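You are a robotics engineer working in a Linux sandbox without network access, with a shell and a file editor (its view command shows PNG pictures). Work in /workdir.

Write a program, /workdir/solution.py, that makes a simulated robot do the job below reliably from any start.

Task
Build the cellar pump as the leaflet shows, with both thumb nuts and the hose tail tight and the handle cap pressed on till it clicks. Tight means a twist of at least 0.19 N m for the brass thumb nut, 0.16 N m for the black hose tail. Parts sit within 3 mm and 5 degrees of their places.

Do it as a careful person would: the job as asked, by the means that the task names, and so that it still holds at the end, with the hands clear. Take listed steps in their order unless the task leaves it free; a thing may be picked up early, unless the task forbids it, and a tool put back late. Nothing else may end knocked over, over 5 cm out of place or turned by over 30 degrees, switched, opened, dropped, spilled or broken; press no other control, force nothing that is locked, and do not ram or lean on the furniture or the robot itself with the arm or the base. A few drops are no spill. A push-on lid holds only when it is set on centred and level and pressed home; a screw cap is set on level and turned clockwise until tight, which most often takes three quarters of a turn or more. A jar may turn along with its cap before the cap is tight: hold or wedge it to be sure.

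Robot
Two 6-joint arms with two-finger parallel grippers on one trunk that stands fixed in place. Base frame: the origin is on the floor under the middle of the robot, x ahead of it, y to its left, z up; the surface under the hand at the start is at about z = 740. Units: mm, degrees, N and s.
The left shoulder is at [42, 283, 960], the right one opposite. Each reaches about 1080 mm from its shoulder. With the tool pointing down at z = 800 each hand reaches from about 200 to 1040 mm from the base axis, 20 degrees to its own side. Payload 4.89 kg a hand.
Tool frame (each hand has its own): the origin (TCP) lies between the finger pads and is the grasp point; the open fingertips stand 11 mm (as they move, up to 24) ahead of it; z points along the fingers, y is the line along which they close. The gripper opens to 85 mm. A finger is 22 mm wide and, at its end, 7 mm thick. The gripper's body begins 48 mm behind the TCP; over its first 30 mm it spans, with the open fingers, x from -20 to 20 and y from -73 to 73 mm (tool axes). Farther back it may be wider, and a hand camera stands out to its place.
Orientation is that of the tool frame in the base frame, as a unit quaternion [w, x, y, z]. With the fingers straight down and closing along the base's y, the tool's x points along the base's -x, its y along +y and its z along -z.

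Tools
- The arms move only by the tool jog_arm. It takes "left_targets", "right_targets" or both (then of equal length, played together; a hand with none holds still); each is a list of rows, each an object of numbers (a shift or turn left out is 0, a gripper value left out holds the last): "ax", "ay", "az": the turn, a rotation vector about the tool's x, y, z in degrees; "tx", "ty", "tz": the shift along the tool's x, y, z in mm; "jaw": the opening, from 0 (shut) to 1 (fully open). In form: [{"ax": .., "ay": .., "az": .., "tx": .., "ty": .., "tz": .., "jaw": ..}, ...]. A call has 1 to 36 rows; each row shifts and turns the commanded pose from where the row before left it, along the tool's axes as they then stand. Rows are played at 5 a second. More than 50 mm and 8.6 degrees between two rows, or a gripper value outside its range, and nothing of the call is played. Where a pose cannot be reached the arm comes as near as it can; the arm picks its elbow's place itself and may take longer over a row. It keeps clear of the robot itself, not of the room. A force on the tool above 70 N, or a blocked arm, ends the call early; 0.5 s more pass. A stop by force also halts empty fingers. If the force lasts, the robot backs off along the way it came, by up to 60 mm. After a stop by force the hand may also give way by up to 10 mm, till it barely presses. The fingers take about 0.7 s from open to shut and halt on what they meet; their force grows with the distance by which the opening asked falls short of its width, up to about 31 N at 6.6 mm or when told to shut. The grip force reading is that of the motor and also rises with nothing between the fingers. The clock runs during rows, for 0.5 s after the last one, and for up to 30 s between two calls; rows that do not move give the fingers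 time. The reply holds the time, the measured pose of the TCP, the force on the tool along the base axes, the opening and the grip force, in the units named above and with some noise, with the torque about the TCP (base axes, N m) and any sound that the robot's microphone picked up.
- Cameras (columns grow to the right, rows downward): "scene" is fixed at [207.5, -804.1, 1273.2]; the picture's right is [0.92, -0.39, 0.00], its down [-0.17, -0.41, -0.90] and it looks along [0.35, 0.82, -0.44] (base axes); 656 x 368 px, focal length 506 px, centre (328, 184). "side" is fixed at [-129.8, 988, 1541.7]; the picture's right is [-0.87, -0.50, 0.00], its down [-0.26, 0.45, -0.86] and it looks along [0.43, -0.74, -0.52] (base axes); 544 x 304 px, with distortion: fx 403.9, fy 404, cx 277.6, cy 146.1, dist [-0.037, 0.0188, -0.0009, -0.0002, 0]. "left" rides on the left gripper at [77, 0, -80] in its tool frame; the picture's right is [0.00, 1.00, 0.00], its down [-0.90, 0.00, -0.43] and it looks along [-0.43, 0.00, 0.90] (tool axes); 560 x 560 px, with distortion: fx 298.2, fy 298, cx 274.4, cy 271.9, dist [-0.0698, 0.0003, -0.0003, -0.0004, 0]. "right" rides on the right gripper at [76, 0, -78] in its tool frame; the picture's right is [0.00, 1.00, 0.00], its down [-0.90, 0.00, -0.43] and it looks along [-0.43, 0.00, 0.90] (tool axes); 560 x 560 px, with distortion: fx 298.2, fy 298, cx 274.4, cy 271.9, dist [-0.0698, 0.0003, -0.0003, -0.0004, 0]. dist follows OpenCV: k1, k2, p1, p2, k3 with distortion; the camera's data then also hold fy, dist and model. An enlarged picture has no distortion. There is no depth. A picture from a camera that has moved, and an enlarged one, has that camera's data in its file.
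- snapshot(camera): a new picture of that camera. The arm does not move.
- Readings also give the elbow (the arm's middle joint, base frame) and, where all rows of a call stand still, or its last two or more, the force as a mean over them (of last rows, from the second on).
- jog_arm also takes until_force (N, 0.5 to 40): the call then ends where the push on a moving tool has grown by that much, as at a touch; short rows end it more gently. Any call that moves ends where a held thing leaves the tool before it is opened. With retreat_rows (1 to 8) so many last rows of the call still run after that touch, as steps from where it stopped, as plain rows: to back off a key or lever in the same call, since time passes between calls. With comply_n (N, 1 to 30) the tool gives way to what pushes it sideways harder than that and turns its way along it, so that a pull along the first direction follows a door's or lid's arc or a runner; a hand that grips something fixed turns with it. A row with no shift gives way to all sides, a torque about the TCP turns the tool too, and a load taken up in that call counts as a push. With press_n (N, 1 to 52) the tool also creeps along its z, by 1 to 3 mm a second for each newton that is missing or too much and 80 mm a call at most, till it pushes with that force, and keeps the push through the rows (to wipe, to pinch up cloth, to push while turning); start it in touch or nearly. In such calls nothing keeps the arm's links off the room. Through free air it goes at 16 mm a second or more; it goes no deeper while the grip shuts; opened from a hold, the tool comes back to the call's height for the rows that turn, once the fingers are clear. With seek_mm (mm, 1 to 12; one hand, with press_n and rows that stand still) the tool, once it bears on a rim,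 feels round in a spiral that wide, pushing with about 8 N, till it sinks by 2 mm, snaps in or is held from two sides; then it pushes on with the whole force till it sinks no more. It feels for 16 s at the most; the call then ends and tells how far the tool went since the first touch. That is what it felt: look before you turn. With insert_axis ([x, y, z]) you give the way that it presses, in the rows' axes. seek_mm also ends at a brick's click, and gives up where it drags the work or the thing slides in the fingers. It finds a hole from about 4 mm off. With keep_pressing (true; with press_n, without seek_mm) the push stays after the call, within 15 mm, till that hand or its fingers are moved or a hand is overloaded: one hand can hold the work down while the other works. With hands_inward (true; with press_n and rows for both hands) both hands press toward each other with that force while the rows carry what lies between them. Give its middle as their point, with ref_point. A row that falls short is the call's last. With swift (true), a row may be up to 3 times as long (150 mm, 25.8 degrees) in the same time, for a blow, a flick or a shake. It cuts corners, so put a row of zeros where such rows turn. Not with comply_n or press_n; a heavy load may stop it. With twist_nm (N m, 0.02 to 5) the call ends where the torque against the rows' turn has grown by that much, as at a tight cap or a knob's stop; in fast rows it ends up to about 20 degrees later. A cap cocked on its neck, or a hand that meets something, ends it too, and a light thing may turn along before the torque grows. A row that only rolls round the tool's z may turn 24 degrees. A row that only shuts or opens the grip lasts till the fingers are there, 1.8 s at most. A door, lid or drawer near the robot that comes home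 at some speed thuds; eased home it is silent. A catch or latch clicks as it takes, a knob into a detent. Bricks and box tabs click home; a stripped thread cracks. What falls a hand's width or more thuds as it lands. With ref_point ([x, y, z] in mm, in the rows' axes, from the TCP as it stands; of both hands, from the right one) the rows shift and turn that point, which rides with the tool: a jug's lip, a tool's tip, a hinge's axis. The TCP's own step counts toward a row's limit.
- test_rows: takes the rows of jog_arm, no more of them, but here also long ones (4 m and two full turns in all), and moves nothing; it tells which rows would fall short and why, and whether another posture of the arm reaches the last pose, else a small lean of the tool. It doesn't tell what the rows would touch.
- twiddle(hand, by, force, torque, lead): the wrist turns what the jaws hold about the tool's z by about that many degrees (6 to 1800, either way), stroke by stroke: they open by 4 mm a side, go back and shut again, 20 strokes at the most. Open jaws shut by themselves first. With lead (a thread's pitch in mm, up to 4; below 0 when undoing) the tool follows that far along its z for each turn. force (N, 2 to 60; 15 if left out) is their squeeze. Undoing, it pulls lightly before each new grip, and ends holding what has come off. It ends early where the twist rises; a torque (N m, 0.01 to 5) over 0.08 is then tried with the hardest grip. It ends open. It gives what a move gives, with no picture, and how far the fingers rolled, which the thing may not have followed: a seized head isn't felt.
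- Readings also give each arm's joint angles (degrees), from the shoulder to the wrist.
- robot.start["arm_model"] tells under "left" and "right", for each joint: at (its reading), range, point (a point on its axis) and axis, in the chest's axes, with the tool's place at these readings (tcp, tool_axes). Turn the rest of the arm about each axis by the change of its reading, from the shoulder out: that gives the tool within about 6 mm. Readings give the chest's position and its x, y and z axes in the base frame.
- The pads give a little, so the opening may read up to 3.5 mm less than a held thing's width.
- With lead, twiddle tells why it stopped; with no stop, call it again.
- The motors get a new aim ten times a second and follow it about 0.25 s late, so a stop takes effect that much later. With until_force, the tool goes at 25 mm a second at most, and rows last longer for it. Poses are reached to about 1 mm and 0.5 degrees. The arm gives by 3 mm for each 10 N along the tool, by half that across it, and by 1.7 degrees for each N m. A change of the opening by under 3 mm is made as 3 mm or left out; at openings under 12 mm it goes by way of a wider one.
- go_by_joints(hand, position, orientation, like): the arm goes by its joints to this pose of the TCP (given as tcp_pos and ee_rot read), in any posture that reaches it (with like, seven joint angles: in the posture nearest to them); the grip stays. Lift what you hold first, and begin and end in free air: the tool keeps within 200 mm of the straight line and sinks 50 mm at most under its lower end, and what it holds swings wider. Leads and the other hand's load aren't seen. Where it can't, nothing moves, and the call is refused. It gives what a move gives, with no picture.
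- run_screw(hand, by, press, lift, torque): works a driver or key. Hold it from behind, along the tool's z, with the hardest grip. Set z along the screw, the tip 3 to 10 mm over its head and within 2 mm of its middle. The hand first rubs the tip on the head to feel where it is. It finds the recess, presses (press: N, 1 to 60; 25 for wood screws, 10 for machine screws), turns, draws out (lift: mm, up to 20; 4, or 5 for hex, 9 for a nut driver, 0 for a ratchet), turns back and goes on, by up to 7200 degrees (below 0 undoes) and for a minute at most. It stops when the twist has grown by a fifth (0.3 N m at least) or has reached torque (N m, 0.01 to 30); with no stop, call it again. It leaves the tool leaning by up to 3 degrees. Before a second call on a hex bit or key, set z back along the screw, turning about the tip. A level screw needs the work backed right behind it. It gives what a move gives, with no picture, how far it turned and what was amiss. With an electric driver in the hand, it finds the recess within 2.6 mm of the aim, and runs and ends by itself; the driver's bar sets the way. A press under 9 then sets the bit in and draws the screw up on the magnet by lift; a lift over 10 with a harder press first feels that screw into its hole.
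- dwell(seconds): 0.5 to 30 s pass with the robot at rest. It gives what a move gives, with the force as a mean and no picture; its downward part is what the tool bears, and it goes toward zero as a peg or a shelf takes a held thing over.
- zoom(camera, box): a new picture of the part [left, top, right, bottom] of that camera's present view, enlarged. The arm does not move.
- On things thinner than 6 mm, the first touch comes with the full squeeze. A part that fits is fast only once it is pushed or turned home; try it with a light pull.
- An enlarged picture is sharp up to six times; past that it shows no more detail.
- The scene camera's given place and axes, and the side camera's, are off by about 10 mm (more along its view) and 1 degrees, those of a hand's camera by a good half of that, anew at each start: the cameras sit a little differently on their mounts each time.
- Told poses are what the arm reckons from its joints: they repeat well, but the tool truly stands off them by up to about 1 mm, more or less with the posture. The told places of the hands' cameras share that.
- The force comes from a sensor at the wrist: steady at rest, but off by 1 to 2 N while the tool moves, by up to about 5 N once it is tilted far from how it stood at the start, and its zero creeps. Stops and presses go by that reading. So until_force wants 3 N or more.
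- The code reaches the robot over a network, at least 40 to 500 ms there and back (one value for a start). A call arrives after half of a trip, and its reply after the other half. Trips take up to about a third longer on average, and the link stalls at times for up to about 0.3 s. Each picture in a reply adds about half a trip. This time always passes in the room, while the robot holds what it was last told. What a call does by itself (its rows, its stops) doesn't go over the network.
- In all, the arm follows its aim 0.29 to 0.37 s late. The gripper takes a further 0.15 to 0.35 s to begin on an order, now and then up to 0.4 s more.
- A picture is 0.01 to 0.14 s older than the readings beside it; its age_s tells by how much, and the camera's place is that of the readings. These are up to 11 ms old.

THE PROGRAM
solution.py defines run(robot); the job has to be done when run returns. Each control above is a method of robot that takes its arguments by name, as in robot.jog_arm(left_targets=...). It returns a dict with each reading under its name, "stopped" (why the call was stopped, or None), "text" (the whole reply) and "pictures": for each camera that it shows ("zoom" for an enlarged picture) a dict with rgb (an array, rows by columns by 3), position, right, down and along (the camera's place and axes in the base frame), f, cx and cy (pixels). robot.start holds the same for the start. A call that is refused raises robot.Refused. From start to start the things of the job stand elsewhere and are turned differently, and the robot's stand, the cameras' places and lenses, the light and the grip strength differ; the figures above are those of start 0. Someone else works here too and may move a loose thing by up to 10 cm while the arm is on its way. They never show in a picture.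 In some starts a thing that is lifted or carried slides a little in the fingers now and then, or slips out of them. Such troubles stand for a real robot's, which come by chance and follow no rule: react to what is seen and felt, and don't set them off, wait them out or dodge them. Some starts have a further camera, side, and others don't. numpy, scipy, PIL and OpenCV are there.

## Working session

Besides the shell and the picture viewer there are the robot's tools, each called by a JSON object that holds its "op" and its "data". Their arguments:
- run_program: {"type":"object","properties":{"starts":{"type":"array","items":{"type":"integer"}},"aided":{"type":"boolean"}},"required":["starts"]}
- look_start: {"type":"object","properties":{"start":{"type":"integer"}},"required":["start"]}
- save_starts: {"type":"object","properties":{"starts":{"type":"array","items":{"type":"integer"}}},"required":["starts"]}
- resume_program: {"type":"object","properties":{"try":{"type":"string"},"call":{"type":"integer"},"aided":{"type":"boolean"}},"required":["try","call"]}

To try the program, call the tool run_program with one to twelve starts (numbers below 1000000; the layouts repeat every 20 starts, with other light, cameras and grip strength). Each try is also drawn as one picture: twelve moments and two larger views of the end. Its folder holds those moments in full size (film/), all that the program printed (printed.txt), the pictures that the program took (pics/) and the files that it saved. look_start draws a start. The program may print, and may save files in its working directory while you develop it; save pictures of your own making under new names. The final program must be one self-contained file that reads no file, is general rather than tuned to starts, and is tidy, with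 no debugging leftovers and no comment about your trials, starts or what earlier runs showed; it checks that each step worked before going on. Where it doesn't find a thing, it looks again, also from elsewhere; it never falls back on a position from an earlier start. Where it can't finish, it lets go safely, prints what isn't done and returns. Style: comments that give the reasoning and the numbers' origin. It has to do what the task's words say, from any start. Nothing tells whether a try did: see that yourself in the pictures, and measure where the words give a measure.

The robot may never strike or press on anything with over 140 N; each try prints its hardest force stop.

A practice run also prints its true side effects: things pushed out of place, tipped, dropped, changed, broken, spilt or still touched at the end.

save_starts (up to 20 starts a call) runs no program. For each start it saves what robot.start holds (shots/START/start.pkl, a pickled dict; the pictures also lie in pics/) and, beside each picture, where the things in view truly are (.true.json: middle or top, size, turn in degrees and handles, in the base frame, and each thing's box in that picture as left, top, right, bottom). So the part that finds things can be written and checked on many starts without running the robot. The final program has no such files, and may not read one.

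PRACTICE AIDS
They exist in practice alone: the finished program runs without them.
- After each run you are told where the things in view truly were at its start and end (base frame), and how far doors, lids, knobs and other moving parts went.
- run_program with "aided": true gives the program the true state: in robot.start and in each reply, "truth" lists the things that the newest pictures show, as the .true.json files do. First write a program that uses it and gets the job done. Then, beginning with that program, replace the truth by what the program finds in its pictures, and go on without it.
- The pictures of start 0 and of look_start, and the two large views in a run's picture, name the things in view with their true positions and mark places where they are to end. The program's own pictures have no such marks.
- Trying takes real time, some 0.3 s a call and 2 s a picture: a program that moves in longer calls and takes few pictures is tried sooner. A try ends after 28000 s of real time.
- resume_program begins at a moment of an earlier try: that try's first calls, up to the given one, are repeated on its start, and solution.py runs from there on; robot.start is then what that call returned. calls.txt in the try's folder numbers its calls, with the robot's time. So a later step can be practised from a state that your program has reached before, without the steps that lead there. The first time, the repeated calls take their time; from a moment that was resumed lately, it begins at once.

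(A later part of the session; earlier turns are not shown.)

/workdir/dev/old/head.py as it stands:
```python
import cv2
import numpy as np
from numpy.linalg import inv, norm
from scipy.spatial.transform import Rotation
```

```bash
cd /workdir; ls; ls dev; wc -l dev/*.py
```

```text
dev
pics
runs
shots
solution.py
start0
build.py
cal5.pkl
cal6.pkl
cal7.pkl
devlib.py
dims.py
dims2.py
harness.py
head.py
lib0.py
mock.py
mont.py
old
p1_geom.py
p2_parts.py
p3_vision.py
p4_hand.py
p5_bench.py
p6_find.py
p7_screw.py
p8_job.py
t_detect.py
x_arm.py
y_test.py
    21 dev/build.py
    50 dev/devlib.py
   105 dev/dims.py
    30 dev/dims2.py
    71 dev/harness.py
     8 dev/head.py
    67 dev/lib0.py
   119 dev/mock.py
    17 dev/mont.py
   211 dev/p1_geom.py
   136 dev/p2_parts.py
   236 dev/p3_vision.py
   230 dev/p4_hand.py
   288 dev/p5_bench.py
   128 dev/p6_find.py
    91 dev/p7_screw.py
   386 dev/p8_job.py
    29 dev/t_detect.py
    35 dev/x_arm.py
    28 dev/y_test.py
  2286 total
```

```bash
cd /workdir/dev; cat head.py p1*.py p2*.py
```

```text
from functools import lru_cache

import cv2
import numpy as np
from numpy.linalg import inv, norm
from scipy.optimize import least_squares
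from scipy.spatial.transform import Rotation

# ------------------------------------------------------------------ poses (4 x 4, mm and degrees)

UP = np.array([0.0, 0.0, 1.0])


def unit(v):
    v = np.asarray(v, float)
    return v / np.maximum(norm(v, axis=-1, keepdims=True), 1e-12)


def shift(x=0.0, y=0.0, z=0.0):
    T = np.eye(4)
    T[:3, 3] = x, y, z
    return T


def turn(x=0.0, y=0.0, z=0.0):
    """The pose turned by the rotation vector (x, y, z)."""
    T = np.eye(4)
    T[:3, :3] = cv2.Rodrigues(np.radians([float(x), float(y), float(z)]))[0]
    return T


def rotvec(T):
    return Rotation.from_matrix(T[:3, :3]).as_rotvec(degrees=True)


def place(T, points):
    return np.asarray(points, float) @ T[:3, :3].T + T[:3, 3]


def angle(a, b):
    return float(np.degrees(np.arctan2(norm(np.cross(a, b)), np.dot(a, b))))


def swing(a, b):
    """The shortest turn that takes direction a to direction b."""
    axis = np.cross(a, b)
    if norm(axis) < 1e-9:
        axis = np.cross(a, [0.6, 0.8, 0.0])
    return turn(*unit(axis) * angle(a, b))


def about(point, T):
    """The turn T carried out about a point."""
    return shift(*point) @ T @ shift(*-np.asarray(point, float))


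def heading(v):
    return float(np.degrees(np.arctan2(v[1], v[0])))


def wrap(a, period=360.0):
    return (a + period / 2) % period - period / 2


# ------------------------------------------------------------------ shapes


def segment(a, b, step):
    """Points along a straight edge, and its direction at each."""
    a, b = np.asarray(a, float), np.asarray(b, float)
    n = max(1, round(norm(b - a) / step))
    return a + np.outer((np.arange(n) + 0.5) / n, b - a), np.tile(unit(b - a), (n, 1))


class Lathe:
    """A turned solid: outer and inner profile as (radius, height) pairs from the bottom up."""

    CELL = 0.125  # mm to a cell of the distance table over radius and height

    def __init__(self, outer, inner=(), at=np.eye(4), rims=True):
        self.outer, self.inner = np.array(outer, float), np.array(inner, float).reshape(-1, 2)
        self.at, self.back, self.rims = at, inv(at), rims
        self.low = np.array([0.0, self.outer[0, 1] - 2])
        self.high = self.outer.max(0) + 2
        closing = self.inner[::-1] if len(self.inner) else self.outer[[-1, 0]] * [0, 1]
        section = np.zeros(((self.high - self.low) / self.CELL + 2).astype(int)[::-1], np.uint8)
        corners = (np.vstack([self.outer, closing]) - self.low) / self.CELL
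        cv2.fillPoly(section, [np.round(corners).astype(np.int32)], 1)
        out, deep = (cv2.distanceTransform(m, cv2.DIST_L2, 5) for m in (1 - section, section))
        self.table = (out - np.maximum(deep - 1, 0)) * self.CELL

    def distance(self, points):
        p = place(self.back, points)
        r, z = np.hypot(p[..., 0], p[..., 1]), p[..., 2]
        rc, zc = np.minimum(r, self.high[0]), np.clip(z, self.low[1], self.high[1])
        cell = self.table[((zc - self.low[1]) / self.CELL + 0.5).astype(int),
                          (rc / self.CELL + 0.5).astype(int)]
        return cell + np.hypot(r - rc, z - zc)

    def edges(self, eye, step):
        """Its rims, and the outlines of its walls as seen from the eye."""
        ex, ey, ez = place(self.back, eye)
        found = []
        for r, z in np.vstack([self.outer, self.inner]) if self.rims else ():
            a = np.linspace(0, 2 * np.pi, max(10, round(2 * np.pi * r / step)), endpoint=False)
            c, s = np.cos(a), np.sin(a)
            found.append((np.c_[r * c, r * s, np.full(len(a), z)], np.c_[-s, c, 0 * a]))
        for (r0, z0), (r1, z1) in zip(self.outer, self.outer[1:]):
            if z1 - z0 > 1.5:
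                # The line of sight grazes the cone where its radius at the eye's height
                # equals the eye's distance from the axis along that meridian.
                graze = (r0 + (r1 - r0) * (ez - z0) / (z1 - z0)) / max(np.hypot(ex, ey), 1e-6)
                for side in (-1, 1) if abs(graze) < 0.9 else ():
                    a = np.arctan2(ey, ex) + side * np.arccos(graze)
                    c, s = np.cos(a), np.sin(a)
                    found.append(segment((r0 * c, r0 * s, z0), (r1 * c, r1 * s, z1), step))
        return [(place(self.at, p), t @ self.at[:3, :3].T) for p, t in found]

    def skin(self, step):
        """Points all over its outside."""
        profile = np.vstack([self.outer[:1] * [0, 1], self.outer, self.outer[-1:] * [0, 1]])
        if len(self.inner):
            profile[[0, -1]] = self.inner[[0, -1]]
        rings = np.vstack([profile] + [segment(a, b, step)[0] for a, b in zip(profile, profile[1:])
                                       if norm(b - a) > step])
        return place(self.at, [(r * np.cos(a), r * np.sin(a), z) for r, z in rings
                               for a in np.linspace(0, 2 * np.pi, int(2 * np.pi * r / step) + 2)])


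class Prism:
    """A convex outline (anticlockwise) drawn up from one height to another."""

    def __init__(self, outline, low, high, at=np.eye(4), sides=None):
        self.outline, self.low, self.high = np.array(outline, float), low, high
        self.at, self.back = at, inv(at)
        self.sides = list(zip(self.outline, np.roll(self.outline, -1, 0)))
        along = unit([b - a for a, b in self.sides])
        self.normals = np.c_[along[:, 1], -along[:, 0]]
        self.offsets = (self.normals * self.outline).sum(1)
        self.shown = self.sides if sides is None else [self.sides[i] for i in sides]

    def distance(self, points):
        x, y, z = np.moveaxis(place(self.back, points), -1, 0)
        far = np.maximum(self.low - z, z - self.high)
        for (nx, ny), offset in zip(self.normals, self.offsets):
            far = np.maximum(far, x * nx + y * ny - offset)
        return far

    def edges(self, eye, step):
        found = [segment((*a, z), (*b, z), step) for z in (self.low, self.high) for a, b in self.shown]
        return [(place(self.at, p), t @ self.at[:3, :3].T) for p, t in found]

    def skin(self, step):
        """Points all over its sides."""
        rim = np.vstack([self.outline] + [segment(a, b, step)[0] for a, b in self.sides])
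        heights = np.linspace(self.low, self.high, int((self.high - self.low) / step) + 2)
        return place(self.at, [(x, y, z) for x, y in rim for z in heights])


class Placed:
    """Solids that stand at a pose, as one solid."""

    def __init__(self, solids, at):
        self.solids, self.at, self.back = solids, at, inv(at)

    def distance(self, points):
        return distance(self.solids, place(self.back, points))

    def edges(self, eye, step):
        points, tangents = edges(self.solids, place(self.back, eye), step)
        return [(place(self.at, points), tangents @ self.at[:3, :3].T)]

    def skin(self, step):
        return place(self.at, skin(self.solids, step))


def box(x0, x1, y0, y1, z0, z1, sides=None):
    (x0, x1), (y0, y1) = sorted((x0, x1)), sorted((y0, y1))
    return Prism([(x0, y0), (x1, y0), (x1, y1), (x0, y1)], z0, z1, sides=sides)


def tube(outer, inner, low, high, x=0.0, y=0.0):
    bore = [(inner, low), (inner, high)] if inner else ()
    return Lathe([(outer, low), (outer, high)], bore, shift(x, y))


def rod(a, b, radius):
    a, b = np.array(a, float), np.array(b, float)
    return Lathe([(radius, 0), (radius, norm(b - a))], at=shift(*a) @ swing(UP, b - a), rims=False)


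def distance(solids, points):
    """About how far each point is from the nearest of the solids; below 0 inside."""
    return np.min([solid.distance(points) for solid in solids], axis=0)


def skin(solids, step):
    return np.vstack([solid.skin(step) for solid in solids])


def edges(solids, eye, step):
    found = [edge for solid in solids for edge in solid.edges(eye, step)]
    return np.vstack([p for p, _ in found]), np.vstack([t for _, t in found])


def hidden(solids, points, eye):
    """Which points the solids hide from the eye. Each line of sight is walked in steps as long
    as the free room round it, and of 0.7 mm at least."""
    ray, left = unit(eye - points), norm(eye - points, axis=1)
    gone, blocked = np.full(len(points), 0.7), np.zeros(len(points), bool)
    live = np.arange(len(points))
    for count in range(40):
        if not len(live):
            break
        room = distance(solids, points[live] + ray[live] * gone[live, None])
        blocked[live] = room < -0.15
        gone[live] += np.maximum(room, 0.7 + 0.1 * count)
        live = live[~blocked[live] & (gone[live] < left[live])]
    return blocked
# ------------------------------------------------------------------ the kit
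# Sizes were measured on enlarged pictures of the parts. A part's frame has its origin in the
# middle of its underside and z up its axis. On the built pump x runs along the two studs and
# -y points along the foot's arrow, where the leaflet has the outlet and the motor's label.

STUD, OUTLET = 66.0, 68.0  # the studs' and the outlet's distance from the pump's axis
BOARD = 12.0  # the work board's thickness
BUSH_TOP = 33.8
ARROW = np.array([0.0, -35.0, 9.7])  # the yellow arrow on the foot
TABLE = 740.0  # about the height of the bench top, as the task gives it


class Part:
    def __init__(self, name, solids, colour, area, period=None, share=0.8):
        """area: the square mm that it covers from above, and share: how much of it has its colour.
        period: the turn (degrees) after which it looks the same; None if it is round."""
        self.name, self.solids, self.colour, self.period = name, solids, colour, period
        self.area, self.share = area, share
        self.skin = skin(solids, 4.0)
        self.few = self.skin[::len(self.skin) // 60 + 1]
        self.height = float(self.skin[:, 2].max())
        self.middle = np.array([0.0, 0.0, self.height / 2])
        self.radius = float(norm(self.skin - self.middle, axis=1).max())

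    def flipped(self, T):
        return T @ about(self.middle, turn(y=180))

    def alike(self, T, like):
        """Of the poses in which it looks as at T, the nearest to another."""
        if self in (STRAINER, SHAFT) and T[:3, 2] @ like[:3, 2] < 0:
            T = self.flipped(T)
        spin = heading((inv(T) @ swing(like[:3, 2], T[:3, 2]) @ like)[:3, 0])
        return T @ turn(z=spin - wrap(spin, self.period) if self.period else spin)

    def apart(self, a, b):
        """The mm and the degrees between two of its poses."""
        return norm(place(a, self.middle) - place(b, self.middle)), norm(rotvec(inv(b) @ self.alike(a, b)))


FOOT = Part('pump foot', [
    Prism([(82.7, -21.2), (82.7, 21.2), (30.5, 49.3), (-30.5, 49.3),
           (-82.7, 21.2), (-82.7, -21.2), (-30.5, -49.3), (30.5, -49.3)], 0, 9.1),
    Lathe([(24.3, 9.7), (24.3, 11.8), (22.4, 13.8)]),
    Lathe([(7, 13.8), (7, 33.8)], [(3.1, 13.8), (3.1, 32.3), (4.55, 33.8)]),
    *[tube(9, 0, 9.7, 29.4, x) for x in (-STUD, STUD)],
    *[Lathe([(3, 29.4), (3, 77), (2.2, 78)], at=shift(x)) for x in (-STUD, STUD)]], 'black', 12000, 180)
STRAINER = Part('strainer ring', [
    Lathe([(29, 0), (29, 19.8)], [(26.1, 0), (24.9, 1.2), (24.9, 18.6), (26.1, 19.8)])], 'steel', 700, share=0.5)
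CASING = Part('casing', [
    Lathe([(35.9, 0), (35.9, 24)], [(10.9, 0), (10.9, 2.9), (26.9, 2.9), (26.9, 22.6), (27.9, 24)]),
    Lathe([(15, 0), (15, 44)], [(6.55, 0), (6.55, 42), (8.6, 44)], shift(y=-OUTLET)),
    box(-11.8, 11.8, -58, -34, 1, 20, (1, 3)),
    *[tube(12, 3.55, 0, 23.8, x) for x in (-STUD, STUD)],
    *[box(35 * s, 58 * s, -8.9, 8.9, 0, 23.8, (0, 2)) for s in (-1, 1)]], 'yellow', 6000, 360)
SHAFT = Part('shaft', [Lathe([(2.2, 0), (3, 0.8), (3, 65.2), (2.2, 66)])], 'white', 100, share=0.4)
IMPELLER = Part('impeller', [
    Lathe([(23.4, 0), (23.4, 2.4), (9.9, 2.4), (9.9, 16), (9.9, 43)], [(3.35, 0), (3.35, 43)])], 'red', 1700, share=0.45)
SEAL = Part('sealing ring', [
    Lathe([(25.2, 0), (26.5, 4.9), (29.5, 4.9), (29.5, 8)], [(21.9, 0), (21.9, 8)])], 'blue', 1200)
# The soft seal lifts only when squeezed to 47 mm or less; it then narrows, but grows no longer.
SEAL_SQUEEZE = 41.0
SQUEEZED_SEAL = Part(SEAL.name, [Placed(SEAL.solids, np.diag([1, SEAL_SQUEEZE / 59, 1, 1]))], 'blue', 850)
MOTOR = Part('motor', [
    Lathe([(33.9, 0), (33.9, 5.9), (27.9, 5.9), (27.9, 79), (27.1, 80), (24.9, 80), (24.9, 86.4), (23.3, 88)]),
    *[tube(12, 3.7, 0, 5.9, x) for x in (-STUD, STUD)],
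    *[box(33 * s, 58 * s, -8.8, 8.8, 0, 5.9, (0, 2)) for s in (-1, 1)]], 'black', 5000, 180, 0.6)
NUT = Part('thumb nut', [
    Lathe([(8, 0), (8, 5), (12.8, 5), (12.8, 16)], [(3.3, 0), (3.3, 16)])], 'brass', 480)
POPPET = Part('valve poppet', [
    Lathe([(5.9, 0), (5.9, 11.9), (10.5, 11.9), (10.5, 14.9), (4.9, 14.9), (4.9, 27.8), (3.7, 29)])], 'green', 340)
TAIL = Part('hose tail', [
    Lathe([(19.6, 0), (19.6, 21), (15, 21), (9.5, 30.3), (9.5, 34), (10.9, 34), (9.5, 42),
           (10.9, 42), (9.5, 50), (10.9, 50), (9.2, 59)],
          [(17, 0), (15.5, 2), (15.5, 18), (6.9, 26), (6.9, 59)])], 'black', 1500)
CAP = Part('handle cap', [
    Lathe([(29, 0), (29, 11), (24, 16)]), rod((-12.8, 0, 38.2), (12.8, 0, 38.2), 4),
    *[rod((19 * s, 0, 16), (19 * s, 0, 32.3), 4) for s in (-1, 1)],
    *[rod((19 * s, 0, 32.3), (12.8 * s, 0, 38.2), 4) for s in (-1, 1)]], 'yellow', 2600, 180)

# Where a part that lies is taken across its axis, so that its upper end stays free for the other
# hand: the height of the fingers' middle on it, its width there, and how far their tips pass its axis.
CROSS_GRIPS = {TAIL: (10, 38.5, 10), POPPET: (-2, 11.8, 6), SHAFT: (16, 6, 2.5), IMPELLER: (1, 46.8, 10),
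               NUT: (-7, 16, 7), STRAINER: (-4, 58, 10), MOTOR: (26, 55.8, 10), CAP: (0, 58, 10)}

# What is glued to the work board, in the frame of the foot that stands in its nest: the board,
# the nest's four strips, the shaft's block, the low block beside it and the seal's two rails.
SHAFT_HOME = shift(150, -65)
SHAFT_BLOCK = box(134, 166, -81, -49, 0, 26)
FIXTURES = [box(-350, 350, -120, 200, -BOARD, 0),
            *[box(-20, 20, 50 * s, 59 * s, 0, 7) for s in (-1, 1)],
            *[box(82 * s, 91 * s, -20, 20, 0, 7) for s in (-1, 1)],
            SHAFT_BLOCK, box(197, 227, -80, -50, 0, 10),
            *[box(-150 + 13 * s, -150 + 22 * s, 99, 167, 0, 9) for s in (-1, 1)]]


def ground(points, blocks):
    """The height of the bench, or of the highest of these blocks, under each point."""
    return np.max([np.where(block.distance(points * [1, 1, 0] + UP * block.high) < 0.01, block.high, -BOARD)
                   for block in blocks], axis=0)


# The bench top, and the room that is left to the leaflet's stand and the wall behind the board.
BENCH = [box(-1200, 1200, -600, 700, -100, -BOARD),
         Prism([(212, -BOARD), (700, -BOARD), (700, 270), (418, 270)], -270, 270,
               turn(z=90) @ turn(x=90)),
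         box(-1200, 1200, 420, 700, -BOARD, 400)]


def tip_depth(gap):
    """How far the fingertips stand ahead of the TCP: they swing on links 57 mm long."""
    return float(np.sqrt(57.15 ** 2 - (gap / 2 - 5.2) ** 2) - 32.5)


@lru_cache(maxsize=None)
def fingers(gap):
    """The palm and the fingers in the tool frame, at an opening of so many whole mm."""
    tip, half = tip_depth(gap), gap / 2
    knuckle = (61 + 14 * (gap / 85) ** 0.7, -65 - 0.3 * gap)
    links = [(half + 1, tip - 38), (5, -80), (knuckle[0], knuckle[1] - 7), (knuckle[0], knuckle[1] + 6),
             (half + 32, tip - 45), (half + 13, tip - 38)]
    solids = [box(-19, 19, -24, 24, -105, -49)]
    for s in (-1, 1):
        solids += [box(-11, 11, s * half, s * (half + 7), tip - 38, tip),
                   box(-8, 8, s * (half + 7), s * (half + 13), tip - 38, tip - 6),
                   Prism(links, -17, 17, turn(z=90 * s) @ turn(x=90))]
    return solids


# The gripper's base, the camera with its bracket, and the box on the side opposite.
WRIST = [tube(38, 0, -160, -103), box(62, 99, -15, 15, -120, -84), box(38, 62, -6, 6, -130, -104),
         box(-54, -29, -22, 22, -123, -85)]


@lru_cache(maxsize=None)
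def gripper_skin(gap):
    return skin(fingers(gap) + WRIST, 5.0)
```

```bash
cd /workdir/dev; cat p3*.py p4*.py
```

```text
# ------------------------------------------------------------------ pictures and model fitting


def gradients(rgb, blur):
    """The products xx, xy and yy of a picture's slopes. The root lifts the faint edges within black parts."""
    smooth = cv2.GaussianBlur(np.sqrt(rgb.astype(np.float32) + 20) * 20, (0, 0), blur)
    gx = cv2.Sobel(smooth, cv2.CV_32F, 1, 0, scale=0.125)
    gy = cv2.Sobel(smooth, cv2.CV_32F, 0, 1, scale=0.125)
    return np.dstack([(gx * gx).mean(2), (gx * gy).mean(2), (gy * gy).mean(2)])


class View:
    """One undistorted picture with its camera's pose (x right, y down, z along the view)."""

    def __init__(self, picture, correction=np.eye(4)):
        self.told = np.eye(4)
        axes = np.column_stack([picture['right'], picture['down'], picture['along']])
        self.told[:3, :3] = Rotation.from_matrix(axes).as_matrix()
        self.told[:3, 3] = picture['position']
        self.camera = self.told @ correction
        # Pixel i covers i to i + 1 in the camera's data; arrays index its middle.
        self.f, self.centre = picture['f'], np.array([picture['cx'], picture['cy']]) - 0.5
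        self.rgb = np.ascontiguousarray(picture['rgb'])
        self.size = np.array(self.rgb.shape[1::-1])
        self.tensor = gradients(self.rgb, 1.0)
        self.grain = float(np.sqrt(np.median(self.tensor[..., 0] + self.tensor[..., 2])))

    @property
    def eye(self):
        return self.camera[:3, 3]

    def pixels(self, points):
        p = place(inv(self.camera), points)
        return self.centre + self.f * p[..., :2] / np.maximum(p[..., 2:], 1e-3)

    def scale(self, point):
        """Pixels to the millimetre at this point."""
        return self.f / place(inv(self.camera), point)[2]

    def shows(self, points, border=3):
        uv = self.pixels(points)
        return ((uv > border) & (uv < self.size - 1 - border)).all(-1)

    def on_plane(self, pixel, z):
        ray = self.camera[:3, :3] @ np.r_[(np.asarray(pixel) - self.centre) / self.f, 1.0]
        return self.eye + ray * (z - self.eye[2]) / ray[2]

    def seen_edges(self, solids, T, step, screens=()):
        """The model's edge points and directions, in its own frame, that this picture can show."""
        eye = place(inv(T), self.eye)
        points, tangents = edges(solids, eye, step)
        keep = self.shows(place(T, points))
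        for others, at in [(solids, T), *screens]:
            local = inv(at) @ T
            keep[keep] = ~hidden(others, place(local, points[keep]), place(local, eye))
        return points[keep], tangents[keep]

    def normals(self, points, tangents):
        along = unit(self.pixels(points + 0.1 * tangents) - self.pixels(points))
        return np.c_[-along[:, 1], along[:, 0]]

    def strength(self, uv, normals):
        """How much more the picture changes across an edge than along it, at these pixels."""
        uv = uv.astype(np.float32)
        xx, xy, yy = np.moveaxis(cv2.remap(self.tensor, uv[..., 0], uv[..., 1], cv2.INTER_LINEAR), -1, 0)
        nx, ny = normals[:, :1], normals[:, 1:]
        across = np.maximum(xx * nx * nx + 2 * xy * nx * ny + yy * ny * ny, 0)
        return np.sqrt(across) - 2 * np.sqrt(np.maximum(xx + yy - across, 0))

    def match(self, points, tangents, sigma):
        """For each model point the offset (px) to the picture's edges within about sigma (px),
        how sure that is (0 to 1), and the change of the offset with the point's place."""
        uv, normals = self.pixels(points), self.normals(points, tangents)
        offsets = np.arange(-np.ceil(3 * sigma + 1), np.ceil(3 * sigma + 1) + 1)
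        s = self.strength(uv[:, None] + normals[:, None] * offsets[:, None], normals)
        left, middle, right = s[:, :-2], s[:, 1:-1], s[:, 2:]
        peak = (middle > left) & (middle >= right) & (middle > 0)
        where = offsets[1:-1] + 0.5 * (left - right) / np.minimum(left - 2 * middle + right, -1e-6)
        where = np.where(peak, where, 0)
        clear = middle ** 2 / (middle ** 2 + (2.5 * self.grain + 0.4) ** 2)
        weight = peak * clear * np.exp(-0.5 * (where / sigma) ** 2)
        p = place(inv(self.camera), points)
        slope = np.c_[normals, -(normals * p[:, :2]).sum(1) / p[:, 2]] * (self.f / p[:, 2:])
        return ((weight * where).sum(1) / (weight.sum(1) + 1e-9), weight.max(1),
                slope @ self.camera[:3, :3].T)


def fit(solids, T, views, reach=3.0, trust=(3.0, 3.0), screens=()):
    """Moves a model from pose T till its edges lie on those in the views.

    Edges are first sought about `reach` mm round the model's, then ever closer. `trust` tells
    how far (mm, degrees; one number or one for each base axis) the true pose may be from T, and
    holds what the views leave open.
    Gives the pose and the share of the model's edges that each view bears out."""
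    start = T
    stiffness = 1 / np.square(np.concatenate([np.broadcast_to(each, 3) for each in trust]))
    sigmas = np.geomspace(reach, 0.2, int(2.5 * np.log(reach / 0.2)) + 2)
    for stage, sigma in enumerate(sigmas):
        if stage % 3 == 0:
            steps = [max(0.6, 3.5 / view.scale(T[:3, 3])) for view in views]
            seen = [view.seen_edges(solids, T, step, screens) for view, step in zip(views, steps)]
            if sum(len(points) for points, _ in seen) < 12:
                return T, [0.0] * len(views)
            middle = np.vstack([points for points, _ in seen]).mean(0)
        for _ in range(3):
            pivot = place(T, middle)
            normal = np.diag(stiffness)
            pull = stiffness * np.r_[place(start, middle) - pivot, rotvec(start @ inv(T))]
            support = []
            for view, step, (points, tangents) in zip(views, steps, seen):
                if len(points) < 6:
                    support.append(0.0)
                    continue
                points, scale = place(T, points), view.scale(pivot)
                offset, sure, slope = view.match(points, tangents @ T[:3, :3].T, max(sigma * scale, 0.9))
                rows = np.c_[slope, np.radians(np.cross(points - pivot, slope))]
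                # Each 5 mm of edge counts as one measurement, good to 0.1 mm plus 0.3 px.
                weight = sure * step / 5 / ((0.1 + 0.3 * sigma) * scale + 0.3) ** 2
                normal += rows.T @ (rows * weight[:, None])
                pull += rows.T @ (weight * offset)
                support.append(float(sure.mean()))
            move = np.linalg.solve(normal, pull)
            T = shift(*move[:3]) @ about(pivot, turn(*move[3:])) @ T
    return T, support


# Hue (degrees), saturation, and brightness against the picture's upper quartile, each from and to. They
# are wide, for any light; the wood has hues of 28 to 43 and a saturation of 0.4 at most.
COLOURS = {'yellow': (40, 70, 0.5, 1, 0.3, 9), 'brass': (28, 100, 0.22, 1, 0.2, 9),
           'red': (335, 375, 0.3, 1, 0.1, 9), 'green': (95, 170, 0.25, 1, 0.2, 9),
           'blue': (205, 240, 0.45, 1, 0.3, 9), 'black': (0, 360, 0, 0.5, 0, 0.65),
           'steel': (0, 360, 0, 0.33, 0.4, 9), 'white': (0, 360, 0, 0.25, 0.8, 9)}


@lru_cache(maxsize=None)
def outline(part, azimuth, elevation):
    """A part's visible edge points and their directions, as seen from afar."""
    eye = part.middle + place(turn(z=azimuth) @ turn(y=-elevation), [450, 0, 0])
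    points, tangents = edges(part.solids, eye, max(2.0, part.radius / 8))
    seen = ~hidden(part.solids, points, eye)
    return points[seen], tangents[seen]


class Sketch:
    """A view at about a pixel to the millimetre, as maps of colours and of edges in eight
    directions, over which the outline of a part can be slid. The hand's own fingers are left out."""

    def __init__(self, view, hand):
        self.view, self.shrink = view, min(1.0, 1.1 / view.scale(view.on_plane(view.size / 2, TABLE)))
        rgb = cv2.resize(view.rgb, None, fx=self.shrink, fy=self.shrink, interpolation=cv2.INTER_AREA)
        self.size = np.array(rgb.shape[1::-1])
        self.open = np.ones(rgb.shape[:2], np.uint8)
        for solid in fingers(round(hand.gap))[1:]:
            corners = np.clip(self.pixels(place(hand.tool, solid.skin(100))), -5000, 5000)
            cv2.fillConvexPoly(self.open, cv2.convexHull(corners.astype(np.int32)), 0)
        self.hsv = cv2.cvtColor(cv2.blur(rgb, (2, 2)).astype(np.float32) / 255, cv2.COLOR_RGB2HSV)
        self.hsv[..., 2] /= np.percentile(self.hsv[..., 2], 75)
        xx, xy, yy = np.moveaxis(gradients(rgb, 0.8), -1, 0)
        floor = 2 * np.sqrt(np.median(xx + yy)) + 2.5
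        maps = []
        for a in np.arange(8) * np.pi / 8:
            across = np.maximum(xx * np.cos(a) ** 2 + xy * np.sin(2 * a) + yy * np.sin(a) ** 2, 0)
            edge = np.maximum(np.sqrt(across) - 1.2 * np.sqrt(np.maximum(xx + yy - across, 0)), 0) ** 2
            maps.append(cv2.GaussianBlur(cv2.dilate(edge / (edge + floor ** 2), np.ones((3, 3))), (0, 0), 1.0))
        # Clutter, which has edges every way, counts for less.
        self.maps = (np.array(maps) - 0.5 * np.mean(maps, axis=0)) * self.open
        self.masks = {}

    def pixels(self, points):
        return (self.view.pixels(points) + 0.5) * self.shrink - 0.5

    def spread(self, points, steps):
        """Rows and columns of these points when they are shifted by each of the steps, both ways."""
        u, v = np.round(self.pixels(points)).astype(int).T
        return (np.clip(v[:, None, None] + steps[:, None], 0, self.size[1] - 1),
                np.clip(u[:, None, None] + steps, 0, self.size[0] - 1))

    def mask(self, colour):
        if colour not in self.masks:
            hue0, hue1, sat0, sat1, value0, value1 = COLOURS[colour]
            hue, sat, value = np.moveaxis(self.hsv, -1, 0)
            self.masks[colour] = self.open * (((hue - hue0) % 360 <= hue1 - hue0) & (sat >= sat0) & (sat <= sat1)
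                                              & (value >= value0) & (value <= value1)).astype(np.float32)
        return self.masks[colour]

    def area(self, colour, point, reach):
        """How many square mm of this colour show within `reach` of a point."""
        scale = self.view.scale(point) * self.shrink
        (u0, v0), (u1, v1) = (np.maximum(self.pixels(point) + way * reach * scale, 0).astype(int) for way in (-1, 1))
        return self.mask(colour)[v0:v1, u0:u1].sum() / scale ** 2

    def coloured(self, part, T, steps=np.array([0])):
        """From 0.2 to 1, how well the picture has a part's colour where it would be."""
        share = self.mask(part.colour)[self.spread(place(T, part.few), steps)].mean(0)
        return np.minimum(1, 0.2 + share / part.share)

    def slide(self, part, T, reach):
        """Slides a part from pose T by up to `reach` mm, on the level, to where its outline and its
        colour suit the picture best. Gives a mark for that (up to about 0.6) and the pose."""
        sight = place(inv(T), self.view.eye) - part.middle
        azimuth, elevation = heading(sight), 10 * round(9 - angle(sight, UP) / 10)
        if part.period:
            points, tangents = outline(part, 20 * round(azimuth % part.period / 20), elevation)
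            facing = T @ turn(z=azimuth - azimuth % part.period)
        else:
            points, tangents = outline(part, 0, elevation)
            facing = T @ turn(z=azimuth)
        points, middle = place(facing, points), place(T, part.middle)
        normals = self.view.normals(points, tangents @ facing[:3, :3].T)
        directions = np.round(np.arctan2(normals[:, 1], normals[:, 0]) * 8 / np.pi).astype(int) % 8
        scale = self.view.scale(middle) * self.shrink
        steps = np.arange(-round(reach * scale), round(reach * scale) + 1, 2 if reach > 8 else 1)
        marks = (self.maps[(directions[:, None, None], *self.spread(points, steps))].mean(0)
                 * self.coloured(part, T, steps))
        row, column = np.unravel_index(marks.argmax(), marks.shape)
        moved = self.view.on_plane(self.view.pixels(middle) + steps[[column, row]] / self.shrink, middle[2])
        T = shift(*moved - middle) @ T
        return marks.max() * self.view.shows(place(T, part.few), 0).mean() ** 2, T


def search(part, sketches, spots, poses, keep=5):
    """The likeliest poses of a part within 20 mm of these spots, the best first.
    poses(spot) tells how it may lie there."""
    found = []
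    for spot in spots:
        showing = [sketch for sketch in sketches if sketch.view.shows(spot + part.middle, 0)
                   and sketch.area(part.colour, spot + part.middle, 20 + part.radius / 2) > part.share * part.area / 4]
        if showing:
            found += [(*sketch.slide(part, T, 20), sketch) for T in poses(spot) for sketch in showing]
    best = []
    for _, T, sketch in sorted(found, key=lambda each: -each[0]):
        if all((np.array(part.apart(T, other)) > (15, 25)).any() for _, other in best):
            best.append(sketch.slide(part, T, 6))
            if len(best) == 2 * keep:
                break
    return [T for _, T in sorted(best, key=lambda each: -each[0])[:keep]]
# ------------------------------------------------------------------ one arm with its gripper and camera

DOWN = turn(y=180)  # fingers straight down, the camera on the side of the robot
ROW_KEYS = ('tx', 'ty', 'tz', 'ax', 'ay', 'az')
STILL = {'tx': 0.0}
GIVE = np.array([0.15, 0.15, 0.3])  # mm that the tool gives for each newton, along its axes
# Joint limits that keep clear of the stretched and the folded elbow, of the wrist's flip and of
# the hand meeting its own forearm.
SOFT_LIMITS = np.array([(-160, 160), (-85, 105), (-1, 1), (10, 152), (0, 200), (20, 160), (-168, 168)])


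class Trouble(Exception):
    """Something did not go as planned; the step is taken up again from a new look."""


def opening(gap):
    return {'jaw': float(np.clip(gap / 85, 0, 1))}


def opened(width):
    """The opening with which the fingers come round a thing: 8 mm to spare on each side."""
    return round(min(85, width + 16))


def posture(T):
    """A tool pose as place, lean from straight down (two numbers) and turn about its own axis."""
    lean = swing(-UP, T[:3, 2])
    return np.r_[T[:3, 3], rotvec(lean)[:2], heading((inv(lean) @ T @ DOWN)[:3, 0])]


def tool_at(x, y, z, lean_x=0.0, lean_y=0.0, yaw=0.0):
    return shift(x, y, z) @ turn(lean_x, lean_y) @ turn(z=yaw) @ DOWN


class Hand:
    def __init__(self, robot, side):
        self.robot, self.side = robot, side
        self.sign = 1 if side == 'left' else -1
        self.read(robot.start)
        model = robot.start['arm_model'][side]
        self.zero, self.pivots, self.axes = (np.array(model[k], float) for k in ('at', 'point', 'axis'))
        self.pivots += robot.start['chest position']
        self.zero_tool = self.aim = self.tool
        ranges = np.array(model['range'], float)
        self.limits = np.maximum(SOFT_LIMITS[:, 0], ranges[:, 0]), np.minimum(SOFT_LIMITS[:, 1], ranges[:, 1])
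        self.lens = robot.start['pictures'][side]
        self.mount = inv(self.tool) @ View(self.lens).told
        self.correction = np.eye(4)  # from the camera's told pose to its true one
        self.clicked = False  # whether a click was heard while this hand moved

    def read(self, reply):
        w, *xyz = reply[f'{self.side}_ee_rot']
        self.tool = shift(*reply[f'{self.side}_tcp_pos'])
        self.tool[:3, :3] = Rotation.from_quat([*xyz, w]).as_matrix()
        self.joints = np.array(reply[f'{self.side}_joint angles'], float)
        self.force = np.array(reply[f'{self.side}_ft_force'], float)
        self.torque = np.array(reply[f'{self.side}_ft_torque'], float)
        self.gap = float(reply[f'{self.side}_finger_gap'])
        return reply

    # ---- kinematics

    def chain(self, joints):
        """The tool's pose, and a point on each joint's axis and its direction."""
        T, pivots, axes = np.eye(4), [], []
        for pivot, axis, change in zip(self.pivots, self.axes, joints - self.zero):
            pivots.append(place(T, pivot))
            axes.append(T[:3, :3] @ axis)
            step = turn(*axis * change)
            step[:3, 3] = pivot - step[:3, :3] @ pivot
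            T = T @ step
        return T @ self.zero_tool, np.array(pivots), np.array(axes)

    def bones(self, joints):
        """Points along the middle of the forearm, the wrist and the gripper."""
        T, pivots, _ = self.chain(joints)
        corners = [*pivots[3:], T[:3, 3]]
        return np.vstack([np.linspace(a, b, 8) for a, b in zip(corners, corners[1:])])

    def solve(self, goal, joints):
        """The joint angles for a pose near to that of the given ones; None if there are none."""
        for _ in range(12):
            T, pivots, axes = self.chain(joints)
            spin = cv2.Rodrigues(goal[:3, :3] @ T[:3, :3].T)[0].ravel()
            error = np.r_[goal[:3, 3] - T[:3, 3], 200 * spin]
            if norm(error) < 2:
                return joints
            J = np.c_[np.cross(axes, T[:3, 3] - pivots), 200 * axes].T
            change = np.degrees(J.T @ np.linalg.solve(J @ J.T + 25 * np.eye(6), error))
            joints = joints + change * min(1.0, 25 / np.abs(change).max())
        return None

    def line(self, start, joints, goal):
        """A straight way from start to goal, as (first posture, last posture, last joints), turning
        whichever way round the wrist allows; None if the arm cannot follow it."""
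        a, b = posture(start), posture(goal)
        short = wrap(b[5] - a[5])
        slack = np.minimum(self.limits[0], joints - 1), np.maximum(self.limits[1], joints + 1)
        for yaw in (short, short - np.copysign(360, short)):
            b[5], q = a[5] + yaw, joints
            count = 1 + int(max(norm((b - a)[:3]) / 90, norm((b - a)[3:5]) / 15, abs(yaw) / 45))
            for u in np.arange(1, count + 1) / count:
                q = self.solve(tool_at(*a + (b - a) * u), q)
                if q is None or (q < slack[0]).any() or (q > slack[1]).any():
                    break
            else:
                return a, b.copy(), q
        return None

    def reach(self, goal):
        """The joint angles at a pose, coming from where the arm stood at first; None if out of reach."""
        way = self.line(self.zero_tool, self.zero, goal)
        return None if way is None else way[2]

    # ---- moving

    def jog(self, rows, **options):
        reply = self.robot.jog_arm(**{f'{self.side}_targets': rows}, **options)
        self.follow(rows, reply)
        return reply

    def follow(self, rows, reply):
        """Keeps track of the commanded pose, on which the next rows build. The arm comes to rest
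        up to 0.5 mm off it, so one reading tells it only roughly."""
        self.read(reply)
        self.clicked |= 'click' in reply['text']
        start = self.aim
        for row in rows:
            step = [row.get(key, 0.0) for key in ROW_KEYS]
            self.aim = self.aim @ shift(*step[:3]) @ turn(*step[3:])
        relaxed = self.tool @ shift(*-GIVE * (self.force @ self.tool[:3, :3]) * (norm(self.force) > 3))
        off = inv(self.aim) @ relaxed
        lost = reply['stopped'] or norm(off[:3, 3]) > 2 or norm(rotvec(off)) > 1
        far = norm(self.aim[:3, 3] - start[:3, 3]) > 100
        self.aim = relaxed if lost else (self.aim @ shift(*off[:3, 3] * (0.8 if far else 0.3))
                                         @ turn(*rotvec(off) * 0.3))

    def rows_through(self, poses, start=None):
        steps = [inv(a) @ b for a, b in zip([self.aim if start is None else start, *poses], poses)]
        return [dict(zip(ROW_KEYS, map(float, np.r_[step[:3, 3], rotvec(step)]))) for step in steps]

    def glide(self, stops, speed=1.0):
        """A pose for each row of a way through free air: straight from stop to stop, easing in and
        out, at up to 80 mm and 18 degrees a row."""
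        poses, at, joints = [], self.aim, self.joints
        for stop in stops:
            way = self.line(at, joints, stop)
            if way is None:
                raise Trouble(f'the {self.side} arm cannot reach a pose')
            a, b, joints = way
            length = max(norm((b - a)[:3]) / 80, (norm((b - a)[3:5]) + abs(b[5] - a[5])) / 18) / speed
            pace, at = np.array([0.25]), stop
            while pace.sum() < length:
                row = np.arange(len(pace) + 1)
                pace = np.minimum(1, 0.25 + 0.35 * np.minimum(row, row[::-1]))
            poses += [tool_at(*a + (b - a) * u) for u in np.cumsum(pace) / pace.sum()]
        return poses

    def go(self, *stops, speed=1.0, gap=None):
        """Moves through the stops; the fingers take this opening on the way."""
        play({self: self.glide(stops, speed)}, gap)

    def settle(self, goal, within=0.6):
        """Goes to the goal, and again till the readings have it close enough across the tool."""
        for _ in range(4):
            if norm((inv(goal) @ self.tool)[:3, 3] * [1, 1, 0.4]) < within and norm(rotvec(inv(goal) @ self.tool)) < 0.5:
                break
            self.go(goal)

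    def feel(self, force, *legs):
        """Moves along legs, each a goal and the mm to a row, till the push has grown by `force`.
        Tells whether it has. A stop takes 0.35 s, in which 1.5 mm a row add 9 N."""
        poses, start = [], self.aim
        for goal, step in legs:
            rest = inv(start) @ goal
            count = 1 + int(max(norm(rest[:3, 3]) / step, norm(rotvec(rest)) / 4))
            poses += [start @ shift(*rest[:3, 3] * u) @ turn(*rotvec(rest) * u)
                      for u in np.arange(1, count + 1) / count]
            start = goal
        return any(self.jog(self.rows_through(poses[first:first + 35]) + [STILL], until_force=force)['stopped']
                   for first in range(0, len(poses), 35))

    def jaws(self, gap, *stops):
        """Opens or shuts the fingers, and when they are there goes through the stops."""
        self.jog([opening(gap), *self.rows_through(self.glide(stops, 0.4)), STILL])

    # ---- looking

    def camera_over(self, point, away, lean_x=0.0, lean_y=0.0, yaw=0.0, inward=0.0):
        """The tool pose from which the camera sees the point `away` mm off: straight along the
        tool, or by `inward` degrees toward the fingers."""
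        sight = place(turn(y=-inward), UP * away)
        return tool_at(*point, lean_x, lean_y, yaw) @ shift(*-self.mount[:3, 3] - sight)

    def eye(self, tool=None):
        return ((self.tool if tool is None else tool) @ self.mount @ self.correction)[:3, 3]

    def look(self, points, border=8.0):
        """An enlarged picture of the room round these points."""
        p = place(inv(self.tool @ self.mount @ self.correction), np.atleast_2d(points))
        depth = np.maximum(p[:, 2:], 20)
        xy = np.clip(p[:, :2] / depth, -1.2, 1.2)
        bent = xy * (1 + self.lens['dist'][0] * (xy * xy).sum(1, keepdims=True))
        uv = [self.lens['cx'], self.lens['cy']] + self.lens['f'] * bent
        side = min(self.lens['rgb'].shape[:2])
        # Past six times an enlarged picture shows no more.
        half = np.clip(np.ptp(uv, axis=0).max() / 2 + border * self.lens['f'] / depth.mean(),
                       side / 11, side / 2)
        middle = np.clip((uv.min(0) + uv.max(0)) / 2, half, side - half)
        return self.picture([int(round(c)) for c in (*middle - half, *middle + half)])

    def picture(self, frame):
        return View(self.robot.zoom(camera=self.side, box=frame)['pictures']['zoom'], self.correction)


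def play(ways, gap=None):
    """Plays the poses of one hand or of both together, 35 rows to a call."""
    longest = max(map(len, ways.values()))
    for first in range(0, longest, 35):
        count = min(35, longest - first) + 1
        rows = {hand: (hand.rows_through(poses[first:first + 35]) + [STILL] * count)[:count]
                for hand, poses in ways.items()}
        for hand in ways if gap else ():
            rows[hand][count // 3] = {**rows[hand][count // 3], **opening(gap)}
        robot = next(iter(ways)).robot
        reply = robot.jog_arm(swift=True, **{f'{hand.side}_targets': rows[hand] for hand in ways})
        for hand in ways:
            hand.follow(rows[hand], reply)
        if reply['stopped']:
            raise Trouble(f"an arm was stopped: {reply['stopped']}")
```

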